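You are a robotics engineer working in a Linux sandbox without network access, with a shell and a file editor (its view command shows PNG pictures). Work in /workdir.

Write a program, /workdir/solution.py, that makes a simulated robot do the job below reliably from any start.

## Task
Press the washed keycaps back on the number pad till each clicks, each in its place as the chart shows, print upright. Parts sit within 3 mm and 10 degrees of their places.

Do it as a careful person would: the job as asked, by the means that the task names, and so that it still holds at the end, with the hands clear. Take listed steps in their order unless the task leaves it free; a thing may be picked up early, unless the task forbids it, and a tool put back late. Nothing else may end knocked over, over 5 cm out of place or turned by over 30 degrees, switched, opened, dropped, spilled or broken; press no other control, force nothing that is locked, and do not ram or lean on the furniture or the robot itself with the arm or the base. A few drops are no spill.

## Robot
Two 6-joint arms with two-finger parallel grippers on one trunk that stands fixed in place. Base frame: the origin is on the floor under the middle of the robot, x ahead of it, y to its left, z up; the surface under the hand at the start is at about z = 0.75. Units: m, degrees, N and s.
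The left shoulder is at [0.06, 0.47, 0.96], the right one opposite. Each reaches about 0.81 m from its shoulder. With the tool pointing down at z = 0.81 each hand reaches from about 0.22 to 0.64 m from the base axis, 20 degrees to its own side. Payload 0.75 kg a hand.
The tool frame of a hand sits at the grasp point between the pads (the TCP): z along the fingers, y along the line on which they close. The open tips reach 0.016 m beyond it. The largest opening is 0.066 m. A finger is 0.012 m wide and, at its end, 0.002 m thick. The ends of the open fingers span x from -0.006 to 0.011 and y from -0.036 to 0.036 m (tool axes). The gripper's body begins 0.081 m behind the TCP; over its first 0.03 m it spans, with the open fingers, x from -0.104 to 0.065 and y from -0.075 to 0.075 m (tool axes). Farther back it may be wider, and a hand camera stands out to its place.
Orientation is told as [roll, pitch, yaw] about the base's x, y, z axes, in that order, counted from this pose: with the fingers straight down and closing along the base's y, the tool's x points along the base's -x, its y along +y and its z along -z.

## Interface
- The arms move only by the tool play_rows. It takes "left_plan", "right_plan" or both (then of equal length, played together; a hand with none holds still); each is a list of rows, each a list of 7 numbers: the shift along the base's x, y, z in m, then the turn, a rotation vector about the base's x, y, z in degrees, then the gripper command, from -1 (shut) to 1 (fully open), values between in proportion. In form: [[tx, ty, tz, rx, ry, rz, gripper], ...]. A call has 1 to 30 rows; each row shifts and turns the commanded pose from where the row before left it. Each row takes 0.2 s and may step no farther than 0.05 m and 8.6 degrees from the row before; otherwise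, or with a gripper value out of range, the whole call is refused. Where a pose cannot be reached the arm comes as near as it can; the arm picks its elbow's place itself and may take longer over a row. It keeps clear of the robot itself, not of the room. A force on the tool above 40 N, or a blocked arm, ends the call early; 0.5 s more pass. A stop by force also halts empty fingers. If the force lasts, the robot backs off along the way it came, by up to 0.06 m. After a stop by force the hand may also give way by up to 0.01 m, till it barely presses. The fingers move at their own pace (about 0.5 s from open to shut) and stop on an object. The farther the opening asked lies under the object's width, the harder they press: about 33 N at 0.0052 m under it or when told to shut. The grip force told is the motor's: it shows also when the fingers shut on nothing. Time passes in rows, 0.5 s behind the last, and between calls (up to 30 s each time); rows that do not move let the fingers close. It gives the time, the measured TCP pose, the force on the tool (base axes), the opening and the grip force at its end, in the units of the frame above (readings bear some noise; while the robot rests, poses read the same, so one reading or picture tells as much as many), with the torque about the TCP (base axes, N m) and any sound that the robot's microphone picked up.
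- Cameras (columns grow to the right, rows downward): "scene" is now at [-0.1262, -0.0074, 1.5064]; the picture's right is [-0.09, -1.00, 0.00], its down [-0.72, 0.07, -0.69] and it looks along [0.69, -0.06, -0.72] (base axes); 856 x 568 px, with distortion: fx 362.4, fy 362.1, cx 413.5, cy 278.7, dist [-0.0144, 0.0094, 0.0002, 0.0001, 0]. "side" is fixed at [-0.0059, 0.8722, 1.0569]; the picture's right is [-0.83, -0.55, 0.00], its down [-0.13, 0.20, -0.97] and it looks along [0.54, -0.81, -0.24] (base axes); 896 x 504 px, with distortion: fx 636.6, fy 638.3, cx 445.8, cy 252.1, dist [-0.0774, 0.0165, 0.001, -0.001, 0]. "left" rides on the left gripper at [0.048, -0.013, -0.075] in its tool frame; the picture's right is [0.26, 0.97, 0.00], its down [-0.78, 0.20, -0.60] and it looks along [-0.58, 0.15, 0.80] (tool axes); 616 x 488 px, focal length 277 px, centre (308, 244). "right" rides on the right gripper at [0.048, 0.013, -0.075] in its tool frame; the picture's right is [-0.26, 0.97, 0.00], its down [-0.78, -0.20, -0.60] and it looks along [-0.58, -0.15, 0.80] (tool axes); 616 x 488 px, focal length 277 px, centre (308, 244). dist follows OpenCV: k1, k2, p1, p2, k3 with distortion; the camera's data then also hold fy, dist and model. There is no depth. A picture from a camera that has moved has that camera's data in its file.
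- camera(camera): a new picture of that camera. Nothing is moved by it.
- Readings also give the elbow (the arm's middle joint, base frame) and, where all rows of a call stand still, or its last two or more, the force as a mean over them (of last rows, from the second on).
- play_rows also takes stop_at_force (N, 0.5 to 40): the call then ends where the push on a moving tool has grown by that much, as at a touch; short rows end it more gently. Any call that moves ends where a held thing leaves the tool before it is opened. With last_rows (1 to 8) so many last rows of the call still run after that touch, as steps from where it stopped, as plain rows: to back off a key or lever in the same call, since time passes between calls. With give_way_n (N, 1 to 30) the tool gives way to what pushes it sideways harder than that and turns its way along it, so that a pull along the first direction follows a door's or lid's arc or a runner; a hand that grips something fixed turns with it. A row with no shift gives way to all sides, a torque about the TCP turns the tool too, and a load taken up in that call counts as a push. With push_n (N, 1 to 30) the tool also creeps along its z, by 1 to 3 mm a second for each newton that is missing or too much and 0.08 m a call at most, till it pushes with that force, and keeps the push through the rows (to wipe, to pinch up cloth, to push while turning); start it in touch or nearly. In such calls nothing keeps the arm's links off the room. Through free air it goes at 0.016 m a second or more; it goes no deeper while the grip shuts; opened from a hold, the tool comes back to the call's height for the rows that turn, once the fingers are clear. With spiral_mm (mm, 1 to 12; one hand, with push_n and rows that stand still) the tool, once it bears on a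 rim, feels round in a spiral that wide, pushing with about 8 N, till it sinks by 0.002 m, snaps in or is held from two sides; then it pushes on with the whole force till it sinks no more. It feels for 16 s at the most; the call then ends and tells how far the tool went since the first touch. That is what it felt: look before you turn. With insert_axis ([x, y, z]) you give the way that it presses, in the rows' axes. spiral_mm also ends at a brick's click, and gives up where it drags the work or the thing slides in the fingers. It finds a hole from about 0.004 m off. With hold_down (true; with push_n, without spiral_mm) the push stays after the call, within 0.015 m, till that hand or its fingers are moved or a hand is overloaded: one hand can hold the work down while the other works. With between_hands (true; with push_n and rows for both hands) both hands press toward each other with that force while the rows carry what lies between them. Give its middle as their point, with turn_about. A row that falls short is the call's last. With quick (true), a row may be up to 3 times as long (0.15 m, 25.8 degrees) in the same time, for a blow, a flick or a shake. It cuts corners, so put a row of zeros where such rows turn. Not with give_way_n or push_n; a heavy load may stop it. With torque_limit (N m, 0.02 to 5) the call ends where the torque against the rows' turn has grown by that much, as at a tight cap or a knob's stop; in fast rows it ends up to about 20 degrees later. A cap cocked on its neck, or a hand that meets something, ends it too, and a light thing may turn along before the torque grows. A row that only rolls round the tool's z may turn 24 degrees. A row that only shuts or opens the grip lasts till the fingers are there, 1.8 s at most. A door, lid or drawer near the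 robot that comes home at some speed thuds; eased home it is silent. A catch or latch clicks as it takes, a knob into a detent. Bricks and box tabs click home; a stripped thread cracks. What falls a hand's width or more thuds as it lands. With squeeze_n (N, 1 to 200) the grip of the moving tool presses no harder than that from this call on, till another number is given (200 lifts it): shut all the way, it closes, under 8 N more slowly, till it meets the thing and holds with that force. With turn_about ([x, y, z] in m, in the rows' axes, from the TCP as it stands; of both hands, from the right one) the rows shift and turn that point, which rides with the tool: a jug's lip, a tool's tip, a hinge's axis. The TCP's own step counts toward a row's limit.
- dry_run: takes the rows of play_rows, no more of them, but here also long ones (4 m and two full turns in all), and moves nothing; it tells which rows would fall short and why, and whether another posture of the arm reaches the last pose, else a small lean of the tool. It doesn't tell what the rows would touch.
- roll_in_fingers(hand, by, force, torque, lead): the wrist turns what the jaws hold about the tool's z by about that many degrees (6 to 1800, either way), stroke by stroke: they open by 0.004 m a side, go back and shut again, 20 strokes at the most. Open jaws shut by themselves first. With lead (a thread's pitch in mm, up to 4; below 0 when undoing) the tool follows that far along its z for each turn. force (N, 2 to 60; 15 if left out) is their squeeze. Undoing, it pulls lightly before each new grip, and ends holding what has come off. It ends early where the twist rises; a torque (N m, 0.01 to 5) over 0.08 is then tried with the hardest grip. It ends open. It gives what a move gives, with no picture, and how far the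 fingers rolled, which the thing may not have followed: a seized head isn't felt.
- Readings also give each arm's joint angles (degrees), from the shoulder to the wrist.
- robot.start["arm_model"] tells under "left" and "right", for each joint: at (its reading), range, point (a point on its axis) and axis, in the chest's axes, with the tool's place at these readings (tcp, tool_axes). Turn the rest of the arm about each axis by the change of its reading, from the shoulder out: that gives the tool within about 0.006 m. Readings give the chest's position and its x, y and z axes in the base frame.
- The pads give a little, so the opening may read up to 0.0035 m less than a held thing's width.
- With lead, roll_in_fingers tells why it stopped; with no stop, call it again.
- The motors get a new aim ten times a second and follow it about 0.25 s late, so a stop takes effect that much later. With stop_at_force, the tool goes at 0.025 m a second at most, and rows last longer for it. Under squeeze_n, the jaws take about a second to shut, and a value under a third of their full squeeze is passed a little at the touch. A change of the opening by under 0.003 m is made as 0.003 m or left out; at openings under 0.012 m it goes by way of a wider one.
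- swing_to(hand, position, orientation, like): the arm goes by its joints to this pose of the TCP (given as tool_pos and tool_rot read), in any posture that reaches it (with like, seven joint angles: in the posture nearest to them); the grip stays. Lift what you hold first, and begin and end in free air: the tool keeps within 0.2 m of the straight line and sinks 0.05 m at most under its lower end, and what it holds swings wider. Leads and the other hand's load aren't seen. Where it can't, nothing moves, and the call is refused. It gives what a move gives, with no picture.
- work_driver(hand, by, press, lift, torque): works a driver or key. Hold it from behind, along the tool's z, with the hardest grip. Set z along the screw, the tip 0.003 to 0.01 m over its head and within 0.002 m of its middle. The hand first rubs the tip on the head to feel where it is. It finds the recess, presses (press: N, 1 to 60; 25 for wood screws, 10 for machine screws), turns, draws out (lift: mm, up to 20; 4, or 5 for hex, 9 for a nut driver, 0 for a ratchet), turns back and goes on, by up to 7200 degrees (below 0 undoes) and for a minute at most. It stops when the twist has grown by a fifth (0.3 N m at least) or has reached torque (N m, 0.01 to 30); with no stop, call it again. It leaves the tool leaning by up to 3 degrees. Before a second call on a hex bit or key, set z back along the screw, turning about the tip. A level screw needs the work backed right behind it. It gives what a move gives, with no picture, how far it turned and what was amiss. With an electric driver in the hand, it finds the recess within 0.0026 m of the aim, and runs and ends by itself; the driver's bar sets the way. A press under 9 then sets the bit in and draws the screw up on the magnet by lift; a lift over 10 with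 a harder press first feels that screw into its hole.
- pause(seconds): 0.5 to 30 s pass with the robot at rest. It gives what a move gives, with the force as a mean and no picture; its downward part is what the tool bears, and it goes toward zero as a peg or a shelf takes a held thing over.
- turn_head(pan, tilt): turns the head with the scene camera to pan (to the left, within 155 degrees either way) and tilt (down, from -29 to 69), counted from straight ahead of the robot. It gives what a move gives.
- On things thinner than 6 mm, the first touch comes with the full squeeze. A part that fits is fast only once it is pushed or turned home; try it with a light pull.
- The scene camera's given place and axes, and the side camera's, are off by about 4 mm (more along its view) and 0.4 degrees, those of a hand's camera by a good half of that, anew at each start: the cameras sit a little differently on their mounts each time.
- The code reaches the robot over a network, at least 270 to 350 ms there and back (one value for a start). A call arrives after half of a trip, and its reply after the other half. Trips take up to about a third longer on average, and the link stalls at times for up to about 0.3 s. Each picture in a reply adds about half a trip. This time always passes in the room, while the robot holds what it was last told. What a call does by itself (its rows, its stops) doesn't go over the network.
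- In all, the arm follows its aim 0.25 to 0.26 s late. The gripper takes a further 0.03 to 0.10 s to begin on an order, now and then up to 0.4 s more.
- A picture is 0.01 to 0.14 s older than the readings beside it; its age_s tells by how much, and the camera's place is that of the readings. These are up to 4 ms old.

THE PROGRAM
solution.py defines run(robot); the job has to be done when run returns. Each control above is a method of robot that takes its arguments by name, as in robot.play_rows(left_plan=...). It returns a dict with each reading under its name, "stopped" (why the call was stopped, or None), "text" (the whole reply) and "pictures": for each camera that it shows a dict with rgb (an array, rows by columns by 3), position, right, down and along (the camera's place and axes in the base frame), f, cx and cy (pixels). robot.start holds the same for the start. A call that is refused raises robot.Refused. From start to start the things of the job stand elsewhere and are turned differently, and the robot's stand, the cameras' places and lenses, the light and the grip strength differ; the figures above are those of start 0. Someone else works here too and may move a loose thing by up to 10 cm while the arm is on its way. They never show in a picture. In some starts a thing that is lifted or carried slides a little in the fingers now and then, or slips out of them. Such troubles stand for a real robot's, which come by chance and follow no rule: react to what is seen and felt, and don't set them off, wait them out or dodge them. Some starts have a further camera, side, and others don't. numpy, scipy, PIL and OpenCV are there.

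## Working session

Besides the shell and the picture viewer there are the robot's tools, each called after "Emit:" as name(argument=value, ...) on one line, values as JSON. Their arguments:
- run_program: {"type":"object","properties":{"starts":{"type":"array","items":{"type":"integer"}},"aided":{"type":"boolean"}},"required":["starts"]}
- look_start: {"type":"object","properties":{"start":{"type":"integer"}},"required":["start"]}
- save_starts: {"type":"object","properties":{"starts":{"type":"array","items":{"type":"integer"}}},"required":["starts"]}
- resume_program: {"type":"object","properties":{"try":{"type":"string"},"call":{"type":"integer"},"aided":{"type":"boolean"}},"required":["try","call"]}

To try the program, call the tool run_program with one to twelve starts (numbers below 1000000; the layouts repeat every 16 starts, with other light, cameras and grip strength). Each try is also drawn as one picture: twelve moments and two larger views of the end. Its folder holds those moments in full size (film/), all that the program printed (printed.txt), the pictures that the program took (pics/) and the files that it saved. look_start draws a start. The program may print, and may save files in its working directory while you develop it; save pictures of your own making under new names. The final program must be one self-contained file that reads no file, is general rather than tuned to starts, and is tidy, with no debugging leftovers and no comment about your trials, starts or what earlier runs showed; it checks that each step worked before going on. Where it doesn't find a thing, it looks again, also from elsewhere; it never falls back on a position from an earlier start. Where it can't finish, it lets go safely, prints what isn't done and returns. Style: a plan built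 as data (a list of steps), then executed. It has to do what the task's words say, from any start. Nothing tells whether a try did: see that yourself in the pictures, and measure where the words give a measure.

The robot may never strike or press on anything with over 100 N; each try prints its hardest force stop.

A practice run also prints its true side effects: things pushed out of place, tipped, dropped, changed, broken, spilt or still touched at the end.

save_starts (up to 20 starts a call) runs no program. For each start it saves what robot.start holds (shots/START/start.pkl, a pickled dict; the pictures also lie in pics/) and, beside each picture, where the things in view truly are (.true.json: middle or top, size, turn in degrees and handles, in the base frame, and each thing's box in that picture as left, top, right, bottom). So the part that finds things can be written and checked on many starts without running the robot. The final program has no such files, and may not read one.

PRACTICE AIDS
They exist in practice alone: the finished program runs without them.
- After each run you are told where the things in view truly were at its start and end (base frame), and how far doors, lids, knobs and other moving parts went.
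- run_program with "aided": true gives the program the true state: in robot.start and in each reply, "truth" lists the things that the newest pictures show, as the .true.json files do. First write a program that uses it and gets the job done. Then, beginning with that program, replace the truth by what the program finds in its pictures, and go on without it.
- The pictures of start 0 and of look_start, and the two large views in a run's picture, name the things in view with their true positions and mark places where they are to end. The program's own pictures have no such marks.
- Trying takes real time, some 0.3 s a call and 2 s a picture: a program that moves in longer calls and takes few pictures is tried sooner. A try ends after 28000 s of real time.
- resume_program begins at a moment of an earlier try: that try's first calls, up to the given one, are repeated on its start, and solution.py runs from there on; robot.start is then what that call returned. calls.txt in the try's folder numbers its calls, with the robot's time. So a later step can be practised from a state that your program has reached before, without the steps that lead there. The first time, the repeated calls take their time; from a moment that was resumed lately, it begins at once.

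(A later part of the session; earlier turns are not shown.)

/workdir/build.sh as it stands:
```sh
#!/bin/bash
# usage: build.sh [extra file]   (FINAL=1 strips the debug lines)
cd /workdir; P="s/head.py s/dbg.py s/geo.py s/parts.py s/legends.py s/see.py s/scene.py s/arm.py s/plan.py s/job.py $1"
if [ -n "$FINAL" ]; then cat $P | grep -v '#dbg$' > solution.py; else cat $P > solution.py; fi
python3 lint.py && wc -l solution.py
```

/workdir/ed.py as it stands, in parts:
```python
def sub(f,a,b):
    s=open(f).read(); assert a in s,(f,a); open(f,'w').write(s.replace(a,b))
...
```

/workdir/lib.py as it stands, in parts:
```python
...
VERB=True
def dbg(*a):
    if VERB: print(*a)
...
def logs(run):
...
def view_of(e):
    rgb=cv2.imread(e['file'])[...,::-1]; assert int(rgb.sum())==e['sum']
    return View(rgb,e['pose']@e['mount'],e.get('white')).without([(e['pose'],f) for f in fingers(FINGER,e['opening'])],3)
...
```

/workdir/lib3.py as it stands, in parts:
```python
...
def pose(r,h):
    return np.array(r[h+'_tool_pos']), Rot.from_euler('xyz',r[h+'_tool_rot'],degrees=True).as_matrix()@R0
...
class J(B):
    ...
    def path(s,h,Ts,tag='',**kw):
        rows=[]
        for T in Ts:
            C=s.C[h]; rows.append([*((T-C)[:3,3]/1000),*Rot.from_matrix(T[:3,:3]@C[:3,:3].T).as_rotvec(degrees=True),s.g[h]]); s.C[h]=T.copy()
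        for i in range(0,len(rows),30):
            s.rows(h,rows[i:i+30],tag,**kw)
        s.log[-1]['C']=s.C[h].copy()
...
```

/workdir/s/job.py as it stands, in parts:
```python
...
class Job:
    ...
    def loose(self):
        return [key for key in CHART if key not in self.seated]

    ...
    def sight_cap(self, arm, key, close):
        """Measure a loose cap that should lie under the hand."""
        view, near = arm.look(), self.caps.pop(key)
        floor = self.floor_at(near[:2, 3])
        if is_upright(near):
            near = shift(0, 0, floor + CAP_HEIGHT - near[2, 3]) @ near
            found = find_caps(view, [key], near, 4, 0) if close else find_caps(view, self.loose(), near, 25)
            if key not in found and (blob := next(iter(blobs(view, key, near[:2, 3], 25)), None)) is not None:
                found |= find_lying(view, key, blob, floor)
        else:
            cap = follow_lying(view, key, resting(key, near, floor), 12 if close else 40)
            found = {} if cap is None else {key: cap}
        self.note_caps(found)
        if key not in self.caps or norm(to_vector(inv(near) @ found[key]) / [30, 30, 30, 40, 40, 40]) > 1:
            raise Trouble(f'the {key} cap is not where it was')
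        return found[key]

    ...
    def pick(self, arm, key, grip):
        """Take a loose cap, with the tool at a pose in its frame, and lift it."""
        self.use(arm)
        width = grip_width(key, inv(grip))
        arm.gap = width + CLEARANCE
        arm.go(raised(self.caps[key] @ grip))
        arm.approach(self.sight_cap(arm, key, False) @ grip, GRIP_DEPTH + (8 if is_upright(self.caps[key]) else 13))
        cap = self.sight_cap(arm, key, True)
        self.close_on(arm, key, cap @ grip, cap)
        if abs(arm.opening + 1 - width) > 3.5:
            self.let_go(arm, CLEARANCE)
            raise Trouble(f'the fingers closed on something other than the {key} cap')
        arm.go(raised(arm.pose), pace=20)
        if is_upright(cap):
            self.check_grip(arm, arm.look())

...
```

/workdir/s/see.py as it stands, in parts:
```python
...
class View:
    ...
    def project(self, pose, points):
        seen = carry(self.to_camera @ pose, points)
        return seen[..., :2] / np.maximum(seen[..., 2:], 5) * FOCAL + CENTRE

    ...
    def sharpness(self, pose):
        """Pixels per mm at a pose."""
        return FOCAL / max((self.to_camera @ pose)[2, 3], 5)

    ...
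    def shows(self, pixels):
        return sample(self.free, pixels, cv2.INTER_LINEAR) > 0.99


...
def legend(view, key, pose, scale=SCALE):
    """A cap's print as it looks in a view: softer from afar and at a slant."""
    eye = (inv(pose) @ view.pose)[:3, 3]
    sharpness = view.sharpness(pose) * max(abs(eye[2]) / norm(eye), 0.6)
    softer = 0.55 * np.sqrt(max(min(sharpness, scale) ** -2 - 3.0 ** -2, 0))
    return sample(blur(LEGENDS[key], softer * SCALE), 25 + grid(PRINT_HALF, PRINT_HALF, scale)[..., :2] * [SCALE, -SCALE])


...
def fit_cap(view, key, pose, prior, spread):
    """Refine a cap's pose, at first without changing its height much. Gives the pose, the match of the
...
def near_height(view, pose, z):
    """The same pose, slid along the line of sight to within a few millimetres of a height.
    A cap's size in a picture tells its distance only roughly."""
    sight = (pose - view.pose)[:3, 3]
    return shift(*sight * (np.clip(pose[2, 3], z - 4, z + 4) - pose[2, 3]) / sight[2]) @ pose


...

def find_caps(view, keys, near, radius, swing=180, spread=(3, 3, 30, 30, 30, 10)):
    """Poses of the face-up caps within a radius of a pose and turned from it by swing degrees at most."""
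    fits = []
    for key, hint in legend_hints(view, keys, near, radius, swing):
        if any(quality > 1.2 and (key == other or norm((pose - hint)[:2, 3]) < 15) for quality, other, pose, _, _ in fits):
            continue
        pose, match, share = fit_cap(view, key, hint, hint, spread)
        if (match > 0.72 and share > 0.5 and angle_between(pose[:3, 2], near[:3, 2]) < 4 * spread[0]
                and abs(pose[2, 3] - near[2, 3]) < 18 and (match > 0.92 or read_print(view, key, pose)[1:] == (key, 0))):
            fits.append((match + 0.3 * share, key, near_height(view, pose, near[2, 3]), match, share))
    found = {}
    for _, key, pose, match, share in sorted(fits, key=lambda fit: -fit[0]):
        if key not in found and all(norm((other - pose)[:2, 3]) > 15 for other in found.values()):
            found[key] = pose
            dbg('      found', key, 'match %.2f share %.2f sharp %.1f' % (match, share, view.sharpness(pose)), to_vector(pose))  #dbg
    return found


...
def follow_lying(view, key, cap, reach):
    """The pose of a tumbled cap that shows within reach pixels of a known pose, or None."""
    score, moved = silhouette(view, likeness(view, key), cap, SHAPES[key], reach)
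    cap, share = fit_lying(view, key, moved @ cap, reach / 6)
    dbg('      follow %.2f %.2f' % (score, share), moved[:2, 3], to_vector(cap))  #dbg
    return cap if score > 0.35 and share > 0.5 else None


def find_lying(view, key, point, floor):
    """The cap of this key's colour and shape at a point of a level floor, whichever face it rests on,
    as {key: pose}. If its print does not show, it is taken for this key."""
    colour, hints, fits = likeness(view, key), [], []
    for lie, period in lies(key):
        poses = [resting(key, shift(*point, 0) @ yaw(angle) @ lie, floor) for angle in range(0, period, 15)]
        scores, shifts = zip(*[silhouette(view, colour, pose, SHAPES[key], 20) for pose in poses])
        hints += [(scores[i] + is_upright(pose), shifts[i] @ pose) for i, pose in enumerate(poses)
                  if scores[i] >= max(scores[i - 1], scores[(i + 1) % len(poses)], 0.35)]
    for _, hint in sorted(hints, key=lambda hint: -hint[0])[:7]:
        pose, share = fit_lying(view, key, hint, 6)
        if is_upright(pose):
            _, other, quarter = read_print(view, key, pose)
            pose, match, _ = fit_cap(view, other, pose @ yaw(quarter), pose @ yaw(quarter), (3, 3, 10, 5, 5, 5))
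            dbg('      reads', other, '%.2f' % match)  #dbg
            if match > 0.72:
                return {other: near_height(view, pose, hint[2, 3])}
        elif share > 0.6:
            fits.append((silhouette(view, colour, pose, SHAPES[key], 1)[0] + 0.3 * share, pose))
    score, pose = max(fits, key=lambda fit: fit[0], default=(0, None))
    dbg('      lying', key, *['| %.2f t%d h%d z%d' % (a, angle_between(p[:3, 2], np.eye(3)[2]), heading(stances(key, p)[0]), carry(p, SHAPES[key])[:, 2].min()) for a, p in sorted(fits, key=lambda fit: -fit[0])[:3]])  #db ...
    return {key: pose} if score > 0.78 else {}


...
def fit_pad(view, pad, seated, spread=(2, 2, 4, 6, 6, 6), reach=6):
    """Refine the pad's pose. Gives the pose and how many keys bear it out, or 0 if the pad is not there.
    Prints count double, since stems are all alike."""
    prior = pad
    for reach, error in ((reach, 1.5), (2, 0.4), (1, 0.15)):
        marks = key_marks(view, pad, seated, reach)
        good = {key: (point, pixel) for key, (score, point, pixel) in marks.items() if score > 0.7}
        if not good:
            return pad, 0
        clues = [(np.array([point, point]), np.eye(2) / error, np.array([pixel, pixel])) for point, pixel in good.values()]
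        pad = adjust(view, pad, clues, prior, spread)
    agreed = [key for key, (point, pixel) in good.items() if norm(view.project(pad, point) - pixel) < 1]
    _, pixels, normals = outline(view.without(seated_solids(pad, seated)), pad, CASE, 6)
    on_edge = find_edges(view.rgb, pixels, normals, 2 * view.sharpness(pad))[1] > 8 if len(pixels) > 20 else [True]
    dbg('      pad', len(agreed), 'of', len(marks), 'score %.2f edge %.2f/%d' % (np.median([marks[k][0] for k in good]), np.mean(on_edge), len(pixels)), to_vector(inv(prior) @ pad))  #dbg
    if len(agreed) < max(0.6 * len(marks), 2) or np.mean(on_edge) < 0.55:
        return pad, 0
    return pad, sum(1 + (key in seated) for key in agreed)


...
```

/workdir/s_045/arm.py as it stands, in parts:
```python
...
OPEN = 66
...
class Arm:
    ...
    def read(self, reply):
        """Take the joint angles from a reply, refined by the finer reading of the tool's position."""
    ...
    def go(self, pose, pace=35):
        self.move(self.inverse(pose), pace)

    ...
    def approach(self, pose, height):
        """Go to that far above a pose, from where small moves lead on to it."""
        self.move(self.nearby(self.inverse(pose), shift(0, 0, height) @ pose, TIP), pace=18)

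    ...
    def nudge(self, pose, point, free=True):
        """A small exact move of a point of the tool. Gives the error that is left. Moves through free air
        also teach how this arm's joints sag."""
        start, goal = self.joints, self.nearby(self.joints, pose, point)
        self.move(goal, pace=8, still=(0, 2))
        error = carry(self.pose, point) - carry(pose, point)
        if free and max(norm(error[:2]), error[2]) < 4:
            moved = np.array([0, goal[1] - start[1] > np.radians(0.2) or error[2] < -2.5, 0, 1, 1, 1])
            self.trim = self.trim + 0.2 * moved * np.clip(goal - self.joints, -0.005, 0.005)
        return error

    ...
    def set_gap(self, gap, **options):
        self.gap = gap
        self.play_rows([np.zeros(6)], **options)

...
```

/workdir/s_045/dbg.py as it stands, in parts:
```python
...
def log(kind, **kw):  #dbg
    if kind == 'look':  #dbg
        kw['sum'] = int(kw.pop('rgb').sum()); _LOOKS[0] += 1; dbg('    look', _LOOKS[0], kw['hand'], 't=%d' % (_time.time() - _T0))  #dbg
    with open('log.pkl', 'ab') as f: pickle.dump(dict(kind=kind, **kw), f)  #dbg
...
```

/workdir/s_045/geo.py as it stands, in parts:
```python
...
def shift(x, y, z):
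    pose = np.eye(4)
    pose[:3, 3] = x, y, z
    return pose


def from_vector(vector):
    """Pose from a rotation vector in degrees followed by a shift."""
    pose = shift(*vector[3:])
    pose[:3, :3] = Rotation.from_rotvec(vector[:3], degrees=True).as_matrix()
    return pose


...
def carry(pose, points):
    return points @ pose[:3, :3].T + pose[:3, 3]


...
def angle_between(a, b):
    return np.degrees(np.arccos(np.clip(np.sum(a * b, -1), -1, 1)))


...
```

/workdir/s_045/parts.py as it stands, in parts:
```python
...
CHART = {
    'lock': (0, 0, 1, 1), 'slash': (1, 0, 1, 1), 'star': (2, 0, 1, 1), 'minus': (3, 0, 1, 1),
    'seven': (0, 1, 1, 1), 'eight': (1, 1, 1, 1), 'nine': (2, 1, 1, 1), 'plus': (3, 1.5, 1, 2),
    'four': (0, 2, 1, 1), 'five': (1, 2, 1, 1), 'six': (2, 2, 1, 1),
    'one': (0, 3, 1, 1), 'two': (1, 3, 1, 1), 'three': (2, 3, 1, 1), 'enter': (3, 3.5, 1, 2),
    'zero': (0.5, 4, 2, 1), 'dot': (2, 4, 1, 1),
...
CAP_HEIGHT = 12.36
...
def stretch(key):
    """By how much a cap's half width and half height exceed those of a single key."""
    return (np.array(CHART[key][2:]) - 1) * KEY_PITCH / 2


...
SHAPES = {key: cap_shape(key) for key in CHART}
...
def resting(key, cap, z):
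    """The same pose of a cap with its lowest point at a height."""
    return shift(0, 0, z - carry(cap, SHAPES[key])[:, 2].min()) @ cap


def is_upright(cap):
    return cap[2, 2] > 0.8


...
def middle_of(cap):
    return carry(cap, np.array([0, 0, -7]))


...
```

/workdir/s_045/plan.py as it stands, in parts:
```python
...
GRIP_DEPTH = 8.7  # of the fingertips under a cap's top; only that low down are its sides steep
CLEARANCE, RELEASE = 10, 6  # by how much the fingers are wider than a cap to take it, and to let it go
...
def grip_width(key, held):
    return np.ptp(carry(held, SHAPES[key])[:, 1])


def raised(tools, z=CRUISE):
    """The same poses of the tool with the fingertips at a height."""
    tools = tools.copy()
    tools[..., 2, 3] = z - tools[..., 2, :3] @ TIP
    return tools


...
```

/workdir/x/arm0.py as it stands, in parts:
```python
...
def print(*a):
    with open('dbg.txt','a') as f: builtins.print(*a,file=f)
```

```bash
cd /workdir && cp -r s s_046 && grep -n "def sight_cap" -A16 s/job.py | head -18 >/dev/null; python3 - <<'E'
from ed import *
sub('s/see.py','sharpness = view.sharpness(pose) * max(abs(eye[2])','sharpness = 0.9 * view.sharpness(pose) * max(abs(eye[2])')
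sub('s/see.py','np.clip(pose[2, 3], z - 4, z + 4)','np.clip(pose[2, 3], z - 2.5, z + 4)')
sub('s/see.py','''    if len(agreed) < max(0.6 * len(marks), 2) or np.mean(on_edge) < 0.55:
        return pad, 0
    return pad, sum(1 + (key in seated) for key in agreed)
''','''    prints = sum(key in seated for key in agreed)
    if len(agreed) < max(0.6 * len(marks), 2) or np.mean(on_edge) < (0.55 if prints < 2 else 0.35):
        return pad, 0
    return pad, len(agreed) + prints
''')
sub('s/see.py','''def find_caps(view, keys, near, radius, swing=180, spread=(3, 3, 30, 30, 30, 10)):''','''def is_taken(point, caps):
    """Whether one of some caps is so close to a point that no other can have its middle there."""
    return any(np.all(abs(carry(inv(cap), point))[:2] < 14 + stretch(key)) for key, cap in caps.items())


def find_caps(view, keys, near, radius, swing=180, least_match=0.72):''')
sub('s/see.py','''fit_cap(view, key, hint, hint, spread)
        if (match > 0.72 and share > 0.5 and angle_between(pose[:3, 2], near[:3, 2]) < 4 * spread[0]
''','''fit_cap(view, key, hint, hint, (3, 3, 30, 30, 30, 10))
        if (match > least_match and share > 0.5 and angle_between(pose[:3, 2], near[:3, 2]) < 12
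''')
sub('s/see.py','''        if key not in found and all(norm((other - pose)[:2, 3]) > 15 for other in found.values()):
''','''        if key not in found and not is_taken(pose[:3, 3], found):
''')
sub('s/see.py','''        elif share > 0.6:
            fits.append((silhouette''','''        elif share > 0.6 and view.shows(view.project(pose, SHAPES[key])).mean() > 0.9:
            fits.append((silhouette''')
sub('s/arm.py','if free and max(norm(error[:2]), error[2]) < 4:','if free and norm(error[:2]) < 7 and error[2] < 4:')
sub('s/job.py','''            found = find_caps(view, [key], near, 4, 0) if close else find_caps(view, self.loose(), near, 25)
''','''            found = find_caps(view, [key], near, 4, 0, 0.62) if close else find_caps(view, self.loose(), near, 35)
''')
sub('s/job.py','''            cap = follow_lying(view, key, resting(key, near, floor), 12 if close else 40)
            found = {} if cap is None else {key: cap}
''','''            found = find_caps(view, self.loose(), shift(*middle_of(near)[:2], floor + CAP_HEIGHT), 20, least_match=0.85)
            cap = follow_lying(view, key, resting(key, near, floor), 12 if close else 40)
            if cap is not None and not is_taken(middle_of(cap), found):
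                found = {key: cap} | found
''')
sub('s/job.py','''        width = grip_width(key, inv(grip))
        arm.gap = width + CLEARANCE
        arm.go(raised(self.caps[key] @ grip))
        arm.approach(self.sight_cap(arm, key, False) @ grip, GRIP_DEPTH + (8 if is_upright(self.caps[key]) else 13))
''','''        width, arm.gap = grip_width(key, inv(grip)), OPEN
        arm.go(raised(self.caps[key] @ grip))
        cap = self.sight_cap(arm, key, False)
        arm.set_gap(width + CLEARANCE)
        arm.approach(cap @ grip, GRIP_DEPTH + (8 if is_upright(cap) else 13))
''')
E
grep -n "find_caps(" s/*.py | cut -c1-170; ./build.sh
cat > t16.py <<'E'
import os
os.environ['PARTS']='head dbg legends geo parts see scene arm plan job'
exec(open('lib.py').read()); VERB=False
import re
# every look at a supposedly tumbled cap in the logs: what does the print search say there?
for run in sorted(glob.glob('runs/04[0-6]_*')):
    if not os.path.exists(run+'/log.pkl'): continue
    looks=[e for e in logs(run[5:]) if e['kind']=='look']; T=open(run+'/dbg.txt').read().split('\n'); out=[]
    for i,l in enumerate(T):
        if l.strip().startswith('follow') and (m:=re.match(r'\s+look (\d+)',T[i-1])):
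            e=looks[int(m[1])-1]; p=np.array(re.findall(r'\[(.*?)\]',l)[1].split(),float)
            if 'file' not in e or len(out)>=8: continue
            try: v=view_of(e)
            except AssertionError: continue
            c=middle_of(from_vector(p)); f=find_caps(v,list(CHART),shift(*c[:2],761),20,least_match=0.85)
            out.append(m[1]+':'+(','.join(f) if is_taken(c,f) else '-'))
    print(run[5:],' '.join(out),flush=True)
E
time python3 t16.py
```

```text
s/job.py:138:        self.note_caps(find_caps(view, self.loose(), shift(*point, self.floor_at(point) + CAP_HEIGHT), radius))
s/job.py:238:            found = find_caps(view, [key], near, 4, 0, 0.62) if close else find_caps(view, self.loose(), near, 35)
s/job.py:242:            found = find_caps(view, self.loose(), shift(*middle_of(near)[:2], floor + CAP_HEIGHT), 20, least_match=0.85)
s/see.py:275:def find_caps(view, keys, near, radius, swing=180, least_match=0.72):
1894 solution.py
040_start0 55:- 56:- 58:- 59:- 61:- 62:- 71:- 72:-
040_start10 
040_start2 58:- 59:- 62:- 63:- 135:- 136:- 139:- 140:-
040_start6 37:- 38:- 41:- 42:- 45:- 46:- 66:- 67:-
040_start7 28:- 29:- 32:- 33:- 36:- 37:- 307:- 308:-
040_start9 105:- 106:- 150:- 151:- 270:- 271:- 494:- 495:-
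043_start2 1:- 2:- 5:- 6:-
044_start9 
046_start100 132:- 133:- 135:zero 136:- 156:one 157:one
046_start107 
real	0m44.488s
user	0m44.146s
sys	0m0.063s
```

```bash
cd /workdir; for d in runs/045_* runs/046_* runs/038_*; do echo $d $(ls -l --time-style=+%H:%M $d/solution.py $d/calls.txt $d/printed.txt | awk '{print $6}') $(ls -ltr --time-style=+%H:%M $d/pics | awk 'NR==2{print $6} END{print $6}') $(grep -o 't=[0-9]*' $d/dbg.txt 2>/dev/null | tail -1); done; FINAL=1 ./build.sh
```

```text
runs/045_start100 00:00 22:33 20:18 00:00 00:00
runs/045_start102 00:00 20:59 20:18 00:00 00:00
runs/045_start105 00:00 20:53 20:18 00:00 00:00
runs/045_start107 00:00 22:34 20:19 00:00 00:00
runs/045_start109 00:00 20:55 20:19 00:00 00:00
runs/045_start111 00:00 20:52 20:18 00:00 00:00
runs/046_start100 00:00 23:27 22:44 00:00 00:00 t=2530
runs/046_start107 00:00 23:23 22:44 00:00 00:00 t=2344
runs/038_start1 00:00 14:00 13:23 00:00 00:00 t=2206
runs/038_start10 00:00 14:29 13:23 00:00 00:00 t=3972
runs/038_start2 00:00 13:59 13:23 00:00 00:00 t=2123
runs/038_start3 00:00 14:12 13:23 00:00 00:00 t=2942
runs/038_start5 00:00 13:57 13:24 00:00 00:00 t=1985
runs/038_start8 00:00 14:00 13:23 00:00 00:00 t=2221
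1812 solution.py
```

```bash
cd /workdir && ./build.sh && cp -r s s_047
```

```text
1894 solution.py
```

Emit:
run_program(starts=[116,117,118,119,120,121,122,123,124,125,126,127])

```text
start 116: the program ran to its end; ended at 2014 s after 1074 calls; force stops 0; side effects: none; picture: runs/047_start116/film.png
truly, at the start (base frame, m): number pad middle [0.539, 0.185, 0.758], turned -5.0 degrees; lock keycap middle [0.51, 0.394, 0.76], turned -98.0 degrees; slash keycap middle [0.445, -0.022, 0.76], turned -100.0 degrees; star keycap middle [0.56, 0.526, 0.76], turned -98.0 degrees; minus keycap middle [0.504, -0.03, 0.76], turned -29.0 degrees; seven keycap middle [0.433, -0.083, 0.76], turned -109.0 degrees; eight keycap middle [0.538, -0.164, 0.76], turned -89.0 degrees; nine keycap middle [0.445, 0.452, 0.76], turned 172.0 degrees; plus keycap middle [0.563, 0.455, 0.76], turned -101.0 degrees; four keycap middle [0.489, -0.091, 0.76], turned -98.0 degrees; five keycap middle [0.504, 0.525, 0.76], turned -92.0 degrees; six keycap middle [0.481, -0.154, 0.76], turned -8.0 degrees; one keycap middle [0.545, -0.101, 0.76], turned -77.0 degrees; two keycap middle [0.445, 0.518, 0.76], turned -65.0 degrees; three keycap middle [0.508, 0.458, 0.76], turned -173.0 degrees; enter keycap middle [0.568, 0.396, 0.76], turned -71.0 degrees
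truly, at the end (base frame, m): number pad middle [0.537, 0.187, 0.758], turned -8.0 degrees; lock keycap middle [0.514, 0.225, 0.778], turned -8.0 degrees; slash keycap middle [0.533, 0.222, 0.778], turned -7.0 degrees; star keycap middle [0.551, 0.22, 0.778], turned -7.0 degrees; minus keycap middle [0.57, 0.217, 0.778], turned -7.0 degrees; seven keycap middle [0.511, 0.206, 0.778], turned -8.0 degrees; eight keycap middle [0.53, 0.203, 0.778], turned -7.0 degrees; nine keycap middle [0.549, 0.201, 0.778], turned -9.0 degrees; plus keycap middle [0.567, 0.189, 0.778], turned -7.0 degrees; four keycap middle [0.509, 0.187, 0.778], turned -7.0 degrees; five keycap middle [0.528, 0.184, 0.778], turned -7.0 degrees; six keycap middle [0.546, 0.182, 0.778], turned -8.0 degrees; one keycap middle [0.506, 0.168, 0.778], turned -7.0 degrees; two keycap middle [0.525, 0.166, 0.778], turned -10.0 degrees; three keycap middle [0.544, 0.163, 0.778], turned -9.0 degrees; enter keycap middle [0.561, 0.151, 0.778], turned -7.0 degrees
Trouble: the plus cap does not lie on its stem.
All caps are on the pad.

start 117: the program ran to its end; ended at 1594 s after 794 calls; force stops 0; side effects: none; picture: runs/047_start117/film.png
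truly, at the start (base frame, m): number pad middle [0.439, 0.025, 0.758], turned 78.0 degrees; lock keycap middle [0.465, 0.203, 0.76], turned -102.0 degrees; slash keycap middle [0.405, -0.267, 0.76], turned -90.0 degrees; star keycap middle [0.524, 0.331, 0.76], turned -101.0 degrees; minus keycap middle [0.464, -0.265, 0.76], turned -18.0 degrees; seven keycap middle [0.404, -0.33, 0.76], turned -98.0 degrees; eight keycap middle [0.523, -0.39, 0.76], turned -78.0 degrees; nine keycap middle [0.404, 0.264, 0.76], turned 168.0 degrees; plus keycap middle [0.522, 0.26, 0.76], turned -104.0 degrees; four keycap middle [0.461, -0.327, 0.76], turned -88.0 degrees; five keycap middle [0.468, 0.334, 0.76], turned -96.0 degrees; six keycap middle [0.465, -0.391, 0.76], turned 3.0 degrees; one keycap middle [0.518, -0.326, 0.76], turned -66.0 degrees; two keycap middle [0.408, 0.331, 0.76], turned -68.0 degrees; three keycap middle [0.467, 0.267, 0.76], turned -177.0 degrees; enter keycap middle [0.523, 0.201, 0.76], turned -75.0 degrees
truly, at the end (base frame, m): number pad middle [0.437, 0.027, 0.758], turned 78.0 degrees; lock keycap middle [0.397, 0.007, 0.778], turned 78.0 degrees; slash keycap middle [0.402, 0.025, 0.778], turned 78.0 degrees; star keycap middle [0.406, 0.044, 0.778], turned 76.0 degrees; minus keycap middle [0.41, 0.062, 0.778], turned 77.0 degrees; seven keycap middle [0.416, 0.002, 0.778], turned 76.0 degrees; eight keycap middle [0.42, 0.021, 0.778], turned 78.0 degrees; nine keycap middle [0.424, 0.04, 0.778], turned 78.0 degrees; plus keycap middle [0.438, 0.056, 0.778], turned 78.0 degrees; four keycap middle [0.435, -0.002, 0.778], turned 78.0 degrees; five keycap middle [0.439, 0.017, 0.778], turned 75.0 degrees; six keycap middle [0.443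, 0.036, 0.778], turned 79.0 degrees; one keycap middle [0.453, -0.006, 0.778], turned 80.0 degrees; two keycap middle [0.457, 0.013, 0.778], turned 79.0 degrees; three keycap middle [0.462, 0.031, 0.778], turned 80.0 degrees; enter keycap middle [0.475, 0.048, 0.778], turned 76.0 degrees
Trouble: the four cap is not where it was.
Trouble: the pad is not where it was.
All caps are on the pad.

start 118: the program ran to its end; ended at 1500 s after 784 calls; force stops 0; side effects: none; picture: runs/047_start118/film.png
truly, at the start (base frame, m): number pad middle [0.485, 0.102, 0.758], turned 57.0 degrees; lock keycap middle [0.5, 0.391, 0.76], turned -105.0 degrees; slash keycap middle [0.44, -0.125, 0.76], turned -89.0 degrees; star keycap middle [0.565, 0.516, 0.76], turned -104.0 degrees; minus keycap middle [0.499, -0.122, 0.76], turned -17.0 degrees; seven keycap middle [0.44, -0.188, 0.76], turned -97.0 degrees; eight keycap middle [0.559, -0.246, 0.76], turned -77.0 degrees; nine keycap middle [0.442, 0.456, 0.76], turned 165.0 degrees; plus keycap middle [0.56, 0.446, 0.76], turned -107.0 degrees; four keycap middle [0.496, -0.184, 0.76], turned -87.0 degrees; five keycap middle [0.509, 0.522, 0.76], turned -99.0 degrees; six keycap middle [0.501, -0.248, 0.76], turned 4.0 degrees; one keycap middle [0.553, -0.183, 0.76], turned -65.0 degrees; two keycap middle [0.449, 0.522, 0.76], turned -71.0 degrees; three keycap middle [0.505, 0.455, 0.76], turned -180.0 degrees; enter keycap middle [0.558, 0.386, 0.76], turned -78.0 degrees
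truly, at the end (base frame, m): number pad middle [0.486, 0.099, 0.758], turned 57.0 degrees; lock keycap middle [0.442, 0.094, 0.778], turned 57.0 degrees; slash keycap middle [0.452, 0.11, 0.778], turned 57.0 degrees; star keycap middle [0.463, 0.126, 0.778], turned 56.0 degrees; minus keycap middle [0.473, 0.142, 0.778], turned 57.0 degrees; seven keycap middle [0.458, 0.084, 0.778], turned 58.0 degrees; eight keycap middle [0.468, 0.1, 0.778], turned 57.0 degrees; nine keycap middle [0.479, 0.116, 0.778], turned 57.0 degrees; plus keycap middle [0.497, 0.126, 0.778], turned 57.0 degrees; four keycap middle [0.474, 0.073, 0.778], turned 56.0 degrees; five keycap middle [0.484, 0.089, 0.778], turned 56.0 degrees; six keycap middle [0.495, 0.105, 0.778], turned 57.0 degrees; one keycap middle [0.49, 0.063, 0.778], turned 58.0 degrees; two keycap middle [0.5, 0.079, 0.778], turned 58.0 degrees; three keycap middle [0.511, 0.095, 0.778], turned 58.0 degrees; enter keycap middle [0.529, 0.106, 0.778], turned 56.0 degrees
Trouble: the pad is not where it was.
All caps are on the pad.

start 119: the program ran to its end; ended at 1829 s after 936 calls; force stops 0; side effects: none; picture: runs/047_start119/film.png
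truly, at the start (base frame, m): number pad middle [0.544, 0.131, 0.758], turned 171.0 degrees; lock keycap middle [0.551, 0.345, 0.76], turned -96.0 degrees; slash keycap middle [0.501, -0.132, 0.76], turned -85.0 degrees; star keycap middle [0.596, 0.478, 0.76], turned -95.0 degrees; minus keycap middle [0.56, -0.125, 0.76], turned -14.0 degrees; seven keycap middle [0.505, -0.194, 0.76], turned -94.0 degrees; eight keycap middle [0.628, -0.245, 0.76], turned -74.0 degrees; nine keycap middle [0.483, 0.399, 0.76], turned 174.0 degrees; plus keycap middle [0.602, 0.408, 0.76], turned -98.0 degrees; four keycap middle [0.561, -0.188, 0.76], turned -83.0 degrees; five keycap middle [0.54, 0.475, 0.76], turned -90.0 degrees; six keycap middle [0.57, -0.25, 0.76], turned 7.0 degrees; one keycap middle [0.618, -0.182, 0.76], turned -62.0 degrees; two keycap middle [0.481, 0.466, 0.76], turned -62.0 degrees; three keycap middle [0.546, 0.408, 0.76], turned -171.0 degrees; enter keycap middle [0.609, 0.348, 0.76], turned -69.0 degrees
truly, at the end (base frame, m): number pad middle [0.531, 0.139, 0.758], turned 171.0 degrees; lock keycap middle [0.554, 0.101, 0.778], turned 173.0 degrees; slash keycap middle [0.536, 0.104, 0.778], turned 174.0 degrees; star keycap middle [0.517, 0.107, 0.778], turned 172.0 degrees; minus keycap middle [0.498, 0.11, 0.778], turned 172.0 degrees; seven keycap middle [0.557, 0.12, 0.778], turned 169.0 degrees; eight keycap middle [0.538, 0.123, 0.778], turned 171.0 degrees; nine keycap middle [0.52, 0.126, 0.778], turned 170.0 degrees; plus keycap middle [0.502, 0.138, 0.778], turned 171.0 degrees; four keycap middle [0.56, 0.139, 0.778], turned 172.0 degrees; five keycap middle [0.541, 0.141, 0.778], turned 172.0 degrees; six keycap middle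 [0.522, 0.144, 0.778], turned 172.0 degrees; one keycap middle [0.563, 0.157, 0.778], turned 170.0 degrees; two keycap middle [0.544, 0.16, 0.778], turned 172.0 degrees; three keycap middle [0.525, 0.163, 0.778], turned 169.0 degrees; enter keycap middle [0.508, 0.175, 0.778], turned 172.0 degrees
Trouble: the enter cap is not where it was.
All caps are on the pad.

start 120: the program ran to its end; ended at 1247 s after 641 calls; force stops 0; side effects: none; picture: runs/047_start120/film.png
truly, at the start (base frame, m): number pad middle [0.432, 0.003, 0.758], turned 150.0 degrees; lock keycap middle [0.454, 0.202, 0.76], turned -103.0 degrees; slash keycap middle [0.395, -0.277, 0.76], turned -100.0 degrees; star keycap middle [0.516, 0.329, 0.76], turned -103.0 degrees; minus keycap middle [0.454, -0.285, 0.76], turned -29.0 degrees; seven keycap middle [0.382, -0.339, 0.76], turned -109.0 degrees; eight keycap middle [0.488, -0.419, 0.76], turned -89.0 degrees; nine keycap middle [0.394, 0.265, 0.76], turned 167.0 degrees; plus keycap middle [0.513, 0.258, 0.76], turned -106.0 degrees; four keycap middle [0.439, -0.346, 0.76], turned -98.0 degrees; five keycap middle [0.46, 0.333, 0.76], turned -97.0 degrees; six keycap middle [0.431, -0.409, 0.76], turned -8.0 degrees; one keycap middle [0.495, -0.356, 0.76], turned -77.0 degrees; two keycap middle [0.4, 0.331, 0.76], turned -70.0 degrees; three keycap middle [0.458, 0.266, 0.76], turned -178.0 degrees; enter keycap middle [0.512, 0.198, 0.76], turned -76.0 degrees
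truly, at the end (base frame, m): number pad middle [0.431, 0.005, 0.758], turned 149.0 degrees; lock keycap middle [0.438, -0.039, 0.778], turned 151.0 degrees; slash keycap middle [0.422, -0.029, 0.778], turned 149.0 degrees; star keycap middle [0.405, -0.019, 0.778], turned 151.0 degrees; minus keycap middle [0.389, -0.009, 0.778], turned 149.0 degrees; seven keycap middle [0.448, -0.022, 0.778], turned 149.0 degrees; eight keycap middle [0.432, -0.013, 0.778], turned 150.0 degrees; nine keycap middle [0.415, -0.003, 0.778], turned 148.0 degrees; plus keycap middle [0.404, 0.015, 0.778], turned 147.0 degrees; four keycap middle [0.458, -0.006, 0.778], turned 149.0 degrees; five keycap middle [0.441, 0.004, 0.778], turned 150.0 degrees; six keycap middle [0.425, 0.014, 0.778], turned 149.0 degrees; one keycap middle [0.467, 0.01, 0.778], turned 151.0 degrees; two keycap middle [0.451, 0.02, 0.778], turned 150.0 degrees; three keycap middle [0.435, 0.03, 0.778], turned 147.0 degrees; enter keycap middle [0.423, 0.048, 0.778], turned 149.0 degrees
All caps are on the pad.

start 121: the program ran to its end; ended at 1451 s after 743 calls; force stops 0; side effects: none; picture: runs/047_start121/film.png
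truly, at the start (base frame, m): number pad middle [0.425, 0.008, 0.758], turned 31.0 degrees; lock keycap middle [0.465, 0.203, 0.76], turned -102.0 degrees; slash keycap middle [0.4, -0.283, 0.76], turned -83.0 degrees; star keycap middle [0.524, 0.331, 0.76], turned -101.0 degrees; minus keycap middle [0.458, -0.274, 0.76], turned -12.0 degrees; seven keycap middle [0.406, -0.345, 0.76], turned -92.0 degrees; eight keycap middle [0.53, -0.392, 0.76], turned -72.0 degrees; nine keycap middle [0.404, 0.264, 0.76], turned 168.0 degrees; plus keycap middle [0.522, 0.26, 0.76], turned -104.0 degrees; four keycap middle [0.462, -0.337, 0.76], turned -81.0 degrees; five keycap middle [0.468, 0.334, 0.76], turned -96.0 degrees; six keycap middle [0.472, -0.399, 0.76], turned 9.0 degrees; one keycap middle [0.518, -0.329, 0.76], turned -60.0 degrees; two keycap middle [0.408, 0.331, 0.76], turned -68.0 degrees; three keycap middle [0.467, 0.267, 0.76], turned -177.0 degrees; enter keycap middle [0.523, 0.201, 0.76], turned -75.0 degrees
truly, at the end (base frame, m): number pad middle [0.426, 0.008, 0.758], turned 32.0 degrees; lock keycap middle [0.383, 0.021, 0.778], turned 32.0 degrees; slash keycap middle [0.4, 0.031, 0.778], turned 29.0 degrees; star keycap middle [0.416, 0.042, 0.778], turned 31.0 degrees; minus keycap middle [0.432, 0.052, 0.778], turned 31.0 degrees; seven keycap middle [0.394, 0.005, 0.778], turned 34.0 degrees; eight keycap middle [0.41, 0.015, 0.778], turned 31.0 degrees; nine keycap middle [0.426, 0.025, 0.778], turned 32.0 degrees; plus keycap middle [0.447, 0.027, 0.778], turned 31.0 degrees; four keycap middle [0.404, -0.011, 0.778], turned 32.0 degrees; five keycap middle [0.42, -0.001, 0.778], turned 31.0 degrees; six keycap middle [0.436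, 0.009, 0.778], turned 32.0 degrees; one keycap middle [0.414, -0.027, 0.778], turned 34.0 degrees; two keycap middle [0.43, -0.017, 0.778], turned 32.0 degrees; three keycap middle [0.446, -0.007, 0.778], turned 31.0 degrees; enter keycap middle [0.467, -0.005, 0.778], turned 31.0 degrees
Trouble: the minus cap is not where it was.
All caps are on the pad.

start 122: the program ran to its end; ended at 1536 s after 777 calls; force stops 0; side effects: none; picture: runs/047_start122/film.png
truly, at the start (base frame, m): number pad middle [0.506, 0.138, 0.758], turned 140.0 degrees; lock keycap middle [0.515, 0.403, 0.76], turned -102.0 degrees; slash keycap middle [0.462, -0.084, 0.76], turned -98.0 degrees; star keycap middle [0.574, 0.531, 0.76], turned -101.0 degrees; minus keycap middle [0.52, -0.089, 0.76], turned -26.0 degrees; seven keycap middle [0.452, -0.146, 0.76], turned -106.0 degrees; eight keycap middle [0.561, -0.221, 0.76], turned -86.0 degrees; nine keycap middle [0.454, 0.464, 0.76], turned 168.0 degrees; plus keycap middle [0.572, 0.46, 0.76], turned -104.0 degrees; four keycap middle [0.508, -0.151, 0.76], turned -96.0 degrees; five keycap middle [0.518, 0.534, 0.76], turned -96.0 degrees; six keycap middle [0.503, -0.214, 0.76], turned -5.0 degrees; one keycap middle [0.565, -0.158, 0.76], turned -74.0 degrees; two keycap middle [0.458, 0.531, 0.76], turned -68.0 degrees; three keycap middle [0.517, 0.467, 0.76], turned -177.0 degrees; enter keycap middle [0.573, 0.401, 0.76], turned -75.0 degrees
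truly, at the end (base frame, m): number pad middle [0.5, 0.142, 0.758], turned 138.0 degrees; lock keycap middle [0.499, 0.098, 0.778], turned 139.0 degrees; slash keycap middle [0.484, 0.11, 0.778], turned 139.0 degrees; star keycap middle [0.47, 0.123, 0.778], turned 138.0 degrees; minus keycap middle [0.456, 0.136, 0.778], turned 139.0 degrees; seven keycap middle [0.511, 0.112, 0.778], turned 139.0 degrees; eight keycap middle [0.497, 0.124, 0.778], turned 139.0 degrees; nine keycap middle [0.483, 0.137, 0.778], turned 139.0 degrees; plus keycap middle [0.475, 0.157, 0.778], turned 138.0 degrees; four keycap middle [0.524, 0.126, 0.778], turned 138.0 degrees; five keycap middle [0.51, 0.139, 0.778], turned 138.0 degrees; six keycap middle [0.495, 0.151, 0.778], turned 138.0 degrees; one keycap middle [0.537, 0.14, 0.778], turned 140.0 degrees; two keycap middle [0.522, 0.153, 0.778], turned 139.0 degrees; three keycap middle [0.508, 0.166, 0.778], turned 138.0 degrees; enter keycap middle [0.5, 0.185, 0.778], turned 139.0 degrees
All caps are on the pad.

start 123: the program ran to its end; ended at 1378 s after 702 calls; force stops 0; side effects: none; picture: runs/047_start123/film.png
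truly, at the start (base frame, m): number pad middle [0.489, -0.1, 0.758], turned -107.0 degrees; lock keycap middle [0.515, 0.253, 0.76], turned -102.0 degrees; slash keycap middle [0.459, -0.233, 0.76], turned -90.0 degrees; star keycap middle [0.574, 0.381, 0.76], turned -101.0 degrees; minus keycap middle [0.518, -0.231, 0.76], turned -19.0 degrees; seven keycap middle [0.458, -0.295, 0.76], turned -99.0 degrees; eight keycap middle [0.576, -0.356, 0.76], turned -78.0 degrees; nine keycap middle [0.454, 0.314, 0.76], turned 168.0 degrees; plus keycap middle [0.572, 0.31, 0.76], turned -104.0 degrees; four keycap middle [0.515, -0.293, 0.76], turned -88.0 degrees; five keycap middle [0.518, 0.384, 0.76], turned -96.0 degrees; six keycap middle [0.518, -0.356, 0.76], turned 2.0 degrees; one keycap middle [0.572, -0.293, 0.76], turned -67.0 degrees; two keycap middle [0.458, 0.381, 0.76], turned -68.0 degrees; three keycap middle [0.517, 0.317, 0.76], turned -177.0 degrees; enter keycap middle [0.573, 0.251, 0.76], turned -75.0 degrees
truly, at the end (base frame, m): number pad middle [0.488, -0.1, 0.758], turned -109.0 degrees; lock keycap middle [0.529, -0.084, 0.778], turned -108.0 degrees; slash keycap middle [0.523, -0.102, 0.778], turned -108.0 degrees; star keycap middle [0.517, -0.12, 0.778], turned -109.0 degrees; minus keycap middle [0.511, -0.138, 0.778], turned -109.0 degrees; seven keycap middle [0.511, -0.078, 0.778], turned -111.0 degrees; eight keycap middle [0.505, -0.096, 0.778], turned -108.0 degrees; nine keycap middle [0.499, -0.114, 0.778], turned -110.0 degrees; plus keycap middle [0.484, -0.129, 0.778], turned -110.0 degrees; four keycap middle [0.493, -0.071, 0.778], turned -108.0 degrees; five keycap middle [0.487, -0.089, 0.778], turned -109.0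 degrees; six keycap middle [0.481, -0.107, 0.778], turned -112.0 degrees; one keycap middle [0.475, -0.065, 0.778], turned -110.0 degrees; two keycap middle [0.469, -0.083, 0.778], turned -108.0 degrees; three keycap middle [0.463, -0.101, 0.778], turned -109.0 degrees; enter keycap middle [0.448, -0.116, 0.778], turned -109.0 degrees
All caps are on the pad.

start 124: the program ran to its end; ended at 1622 s after 806 calls; force stops 0; side effects: none; picture: runs/047_start124/film.png
truly, at the start (base frame, m): number pad middle [0.487, -0.155, 0.758], turned -99.0 degrees; lock keycap middle [0.505, 0.192, 0.76], turned -98.0 degrees; slash keycap middle [0.474, -0.287, 0.76], turned -89.0 degrees; star keycap middle [0.554, 0.324, 0.76], turned -97.0 degrees; minus keycap middle [0.533, -0.283, 0.76], turned -17.0 degrees; seven keycap middle [0.474, -0.349, 0.76], turned -97.0 degrees; eight keycap middle [0.593, -0.407, 0.76], turned -77.0 degrees; nine keycap middle [0.439, 0.249, 0.76], turned 172.0 degrees; plus keycap middle [0.558, 0.253, 0.76], turned -100.0 degrees; four keycap middle [0.531, -0.346, 0.76], turned -87.0 degrees; five keycap middle [0.498, 0.323, 0.76], turned -92.0 degrees; six keycap middle [0.535, -0.409, 0.76], turned 4.0 degrees; one keycap middle [0.588, -0.344, 0.76], turned -65.0 degrees; two keycap middle [0.439, 0.316, 0.76], turned -64.0 degrees; three keycap middle [0.502, 0.256, 0.76], turned -173.0 degrees; enter keycap middle [0.563, 0.194, 0.76], turned -71.0 degrees
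truly, at the end (base frame, m): number pad middle [0.487, -0.155, 0.758], turned -98.0 degrees; lock keycap middle [0.525, -0.132, 0.778], turned -97.0 degrees; slash keycap middle [0.522, -0.151, 0.778], turned -99.0 degrees; star keycap middle [0.52, -0.17, 0.778], turned -99.0 degrees; minus keycap middle [0.517, -0.189, 0.778], turned -99.0 degrees; seven keycap middle [0.506, -0.129, 0.778], turned -100.0 degrees; eight keycap middle [0.504, -0.148, 0.778], turned -98.0 degrees; nine keycap middle [0.501, -0.167, 0.778], turned -99.0 degrees; plus keycap middle [0.489, -0.184, 0.778], turned -99.0 degrees; four keycap middle [0.488, -0.126, 0.778], turned -98.0 degrees; five keycap middle [0.485, -0.145, 0.778], turned -99.0 degrees; six keycap middle [0.482, -0.164, 0.778], turned -99.0 degrees; one keycap middle [0.469, -0.124, 0.778], turned -101.0 degrees; two keycap middle [0.466, -0.142, 0.778], turned -99.0 degrees; three keycap middle [0.463, -0.161, 0.778], turned -99.0 degrees; enter keycap middle [0.451, -0.179, 0.778], turned -99.0 degrees
Trouble: the three cap is not where it was.
Trouble: the zero cap is not where it was.
All caps are on the pad.

start 125: the program ran to its end; ended at 1917 s after 883 calls; force stops 0; side effects: none; picture: runs/047_start125/film.png
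truly, at the start (base frame, m): number pad middle [0.499, 0.157, 0.758], turned -170.0 degrees; lock keycap middle [0.507, 0.304, 0.76], turned -104.0 degrees; slash keycap middle [0.434, -0.167, 0.76], turned -94.0 degrees; star keycap middle [0.571, 0.43, 0.76], turned -104.0 degrees; minus keycap middle [0.493, -0.169, 0.76], turned -23.0 degrees; seven keycap middle [0.428, -0.229, 0.76], turned -103.0 degrees; eight keycap middle [0.541, -0.298, 0.76], turned -83.0 degrees; nine keycap middle [0.448, 0.368, 0.76], turned 166.0 degrees; plus keycap middle [0.567, 0.359, 0.76], turned -107.0 degrees; four keycap middle [0.484, -0.231, 0.76], turned -92.0 degrees; five keycap middle [0.515, 0.435, 0.76], turned -98.0 degrees; six keycap middle [0.483, -0.294, 0.76], turned -2.0 degrees; one keycap middle [0.541, -0.235, 0.76], turned -71.0 degrees; two keycap middle [0.456, 0.435, 0.76], turned -71.0 degrees; three keycap middle [0.512, 0.368, 0.76], turned -179.0 degrees; enter keycap middle [0.565, 0.3, 0.76], turned -77.0 degrees
truly, at the end (base frame, m): number pad middle [0.504, 0.152, 0.758], turned -169.0 degrees; lock keycap middle [0.538, 0.125, 0.778], turned -166.0 degrees; slash keycap middle [0.52, 0.121, 0.778], turned -168.0 degrees; star keycap middle [0.501, 0.117, 0.778], turned -168.0 degrees; minus keycap middle [0.482, 0.113, 0.778], turned -168.0 degrees; seven keycap middle [0.534, 0.143, 0.778], turned -170.0 degrees; eight keycap middle [0.516, 0.139, 0.778], turned -169.0 degrees; nine keycap middle [0.497, 0.136, 0.778], turned -169.0 degrees; plus keycap middle [0.477, 0.141, 0.778], turned -169.0 degrees; four keycap middle [0.222, -0.06, 0.756], turned -176.0 degrees; five keycap middle [0.512, 0.158, 0.778], turned -168.0 degrees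; six keycap middle [0.493, 0.154, 0.778], turned -169.0 degrees; one keycap middle [0.527, 0.181, 0.778], turned -169.0 degrees; two keycap middle [0.508, 0.177, 0.778], turned -168.0 degrees; three keycap middle [0.49, 0.173, 0.778], turned -169.0 degrees; enter keycap middle [0.469, 0.179, 0.778], turned -168.0 degrees
Trouble: the four cap is not where it was.
Trouble: the four cap is not to be found.
Trouble: the four cap is not to be found.
Not done: these caps are not on the pad: four

start 126: the program ran to its end; ended at 1651 s after 805 calls; force stops 0; side effects: none; picture: runs/047_start126/film.png
truly, at the start (base frame, m): number pad middle [0.474, 0.14, 0.758], turned 12.0 degrees; lock keycap middle [0.507, 0.299, 0.76], turned -100.0 degrees; slash keycap middle [0.45, -0.188, 0.76], turned -83.0 degrees; star keycap middle [0.562, 0.429, 0.76], turned -100.0 degrees; minus keycap middle [0.508, -0.179, 0.76], turned -12.0 degrees; seven keycap middle [0.456, -0.251, 0.76], turned -92.0 degrees; eight keycap middle [0.581, -0.296, 0.76], turned -71.0 degrees; nine keycap middle [0.444, 0.359, 0.76], turned 170.0 degrees; plus keycap middle [0.562, 0.358, 0.76], turned -103.0 degrees; four keycap middle [0.512, -0.241, 0.76], turned -81.0 degrees; five keycap middle [0.506, 0.43, 0.76], turned -94.0 degrees; six keycap middle [0.523, -0.304, 0.76], turned 9.0 degrees; one keycap middle [0.569, -0.234, 0.76], turned -60.0 degrees; two keycap middle [0.446, 0.425, 0.76], turned -67.0 degrees; three keycap middle [0.507, 0.363, 0.76], turned -175.0 degrees; enter keycap middle [0.565, 0.299, 0.76], turned -73.0 degrees
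truly, at the end (base frame, m): number pad middle [0.47, 0.142, 0.758], turned 12.0 degrees; lock keycap middle [0.435, 0.169, 0.778], turned 13.0 degrees; slash keycap middle [0.453, 0.173, 0.778], turned 12.0 degrees; star keycap middle [0.472, 0.177, 0.778], turned 11.0 degrees; minus keycap middle [0.491, 0.181, 0.778], turned 11.0 degrees; seven keycap middle [0.439, 0.151, 0.778], turned 12.0 degrees; eight keycap middle [0.457, 0.155, 0.778], turned 11.0 degrees; nine keycap middle [0.476, 0.159, 0.778], turned 11.0 degrees; plus keycap middle [0.497, 0.153, 0.778], turned 12.0 degrees; four keycap middle [0.443, 0.132, 0.778], turned 11.0 degrees; five keycap middle [0.461, 0.136, 0.778], turned 13.0 degrees; six keycap middle [0.48, 0.14, 0.778], turned 12.0 degrees; one keycap middle [0.447, 0.114, 0.778], turned 12.0 degrees; two keycap middle [0.465, 0.117, 0.778], turned 12.0 degrees; three keycap middle [0.484, 0.121, 0.778], turned 11.0 degrees; enter keycap middle [0.504, 0.116, 0.778], turned 12.0 degrees
Trouble: the dot cap is not where it was.
All caps are on the pad.

start 127: the program ran to its end; ended at 1525 s after 800 calls; force stops 0; side effects: none; picture: runs/047_start127/film.png
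truly, at the start (base frame, m): number pad middle [0.553, 0.203, 0.758], turned -98.0 degrees; lock keycap middle [0.555, 0.364, 0.76], turned -100.0 degrees; slash keycap middle [0.476, -0.135, 0.76], turned -87.0 degrees; star keycap middle [0.61, 0.494, 0.76], turned -100.0 degrees; minus keycap middle [0.535, -0.13, 0.76], turned -16.0 degrees; seven keycap middle [0.477, -0.198, 0.76], turned -96.0 degrees; eight keycap middle [0.598, -0.252, 0.76], turned -76.0 degrees; nine keycap middle [0.492, 0.424, 0.76], turned 170.0 degrees; plus keycap middle [0.611, 0.423, 0.76], turned -103.0 degrees; four keycap middle [0.534, -0.193, 0.76], turned -85.0 degrees; five keycap middle [0.554, 0.495, 0.76], turned -94.0 degrees; six keycap middle [0.54, -0.256, 0.76], turned 5.0 degrees; one keycap middle [0.591, -0.19, 0.76], turned -64.0 degrees; two keycap middle [0.495, 0.49, 0.76], turned -67.0 degrees; three keycap middle [0.555, 0.428, 0.76], turned -175.0 degrees; enter keycap middle [0.613, 0.363, 0.76], turned -73.0 degrees
truly, at the end (base frame, m): number pad middle [0.556, 0.202, 0.758], turned -99.0 degrees; lock keycap middle [0.594, 0.225, 0.778], turned -99.0 degrees; slash keycap middle [0.591, 0.206, 0.778], turned -101.0 degrees; star keycap middle [0.588, 0.187, 0.778], turned -97.0 degrees; minus keycap middle [0.585, 0.169, 0.778], turned -101.0 degrees; seven keycap middle [0.575, 0.228, 0.778], turned -99.0 degrees; eight keycap middle [0.572, 0.209, 0.778], turned -96.0 degrees; nine keycap middle [0.569, 0.191, 0.778], turned -99.0 degrees; plus keycap middle [0.557, 0.173, 0.778], turned -99.0 degrees; four keycap middle [0.557, 0.231, 0.778], turned -99.0 degrees; five keycap middle [0.553, 0.212, 0.778], turned -100.0 degrees; six keycap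 middle [0.54, -0.256, 0.76], turned 5.0 degrees; one keycap middle [0.538, 0.234, 0.778], turned -98.0 degrees; two keycap middle [0.53, 0.219, 0.784], turned -107.0 degrees; three keycap middle [0.532, 0.197, 0.778], turned -99.0 degrees; enter keycap middle [0.519, 0.179, 0.778], turned -100.0 degrees
Trouble: the left arm was stopped in row 3 (left hand): the held thing left the tool; the commanded pose is now the measured one.
Trouble: the left arm was stopped in row 4 (left hand): the held thing left the tool; the commanded pose is now the measured one.
Trouble: the left arm was stopped in row 4 (left hand): the held thing left the tool; the commanded pose is now the measured one.
Trouble: a move of the left arm was refused: it found no way there; nothing moved.
Trouble: a move of the left arm was refused: it found no way there; nothing moved.
Trouble: a move of the left arm was refused: it found no way there; nothing moved.
Trouble: a move of the left arm was refused: it found no way there; nothing moved.
Trouble: a move of the left arm was refused: it found no way there; nothing moved.
Trouble: a move of the left arm was refused: it found no way there; nothing moved.
Trouble: a move of the left arm was refused: it found no way there; nothing moved.
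Trouble: a move of the left arm was refused: it found no way there; nothing moved.
Trouble: a move of the left arm was refused: it found no way there; nothing moved.
Trouble: a move of the left arm was refused: it found no way there; nothing moved.
Trouble: a move of the left arm was refused: it found no way there; nothing moved.
Trouble: a move of the left arm was refused: it found no way there; nothing moved.
Trouble: a move of the left arm was refused: it found no way there; nothing moved.
Trouble: a move of the left arm was refused: it found no way there; nothing moved.
Trouble: a move of the left arm was refused: it found no way there; nothing moved.
Trouble: a move of the left arm was refused: it found no way there; nothing moved.
Trouble: a move of the left arm was refused: it found no way there; nothing moved.
Trouble: a move of the left arm was refused: it found no way there; nothing moved.
Trouble: a move of the left arm was refused: it found no way there; nothing moved.
Trouble: a move of the left arm was refused: it found no way there; nothing moved.
Trouble: a move of the left arm was refused: it found no way there; nothing moved.
Trouble: a move of the left arm was refused: it found no way there; nothing moved.
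Trouble: a move of the left arm was refused: it found no way there; nothing moved.
Not done: these caps are not on the pad: six, two
```

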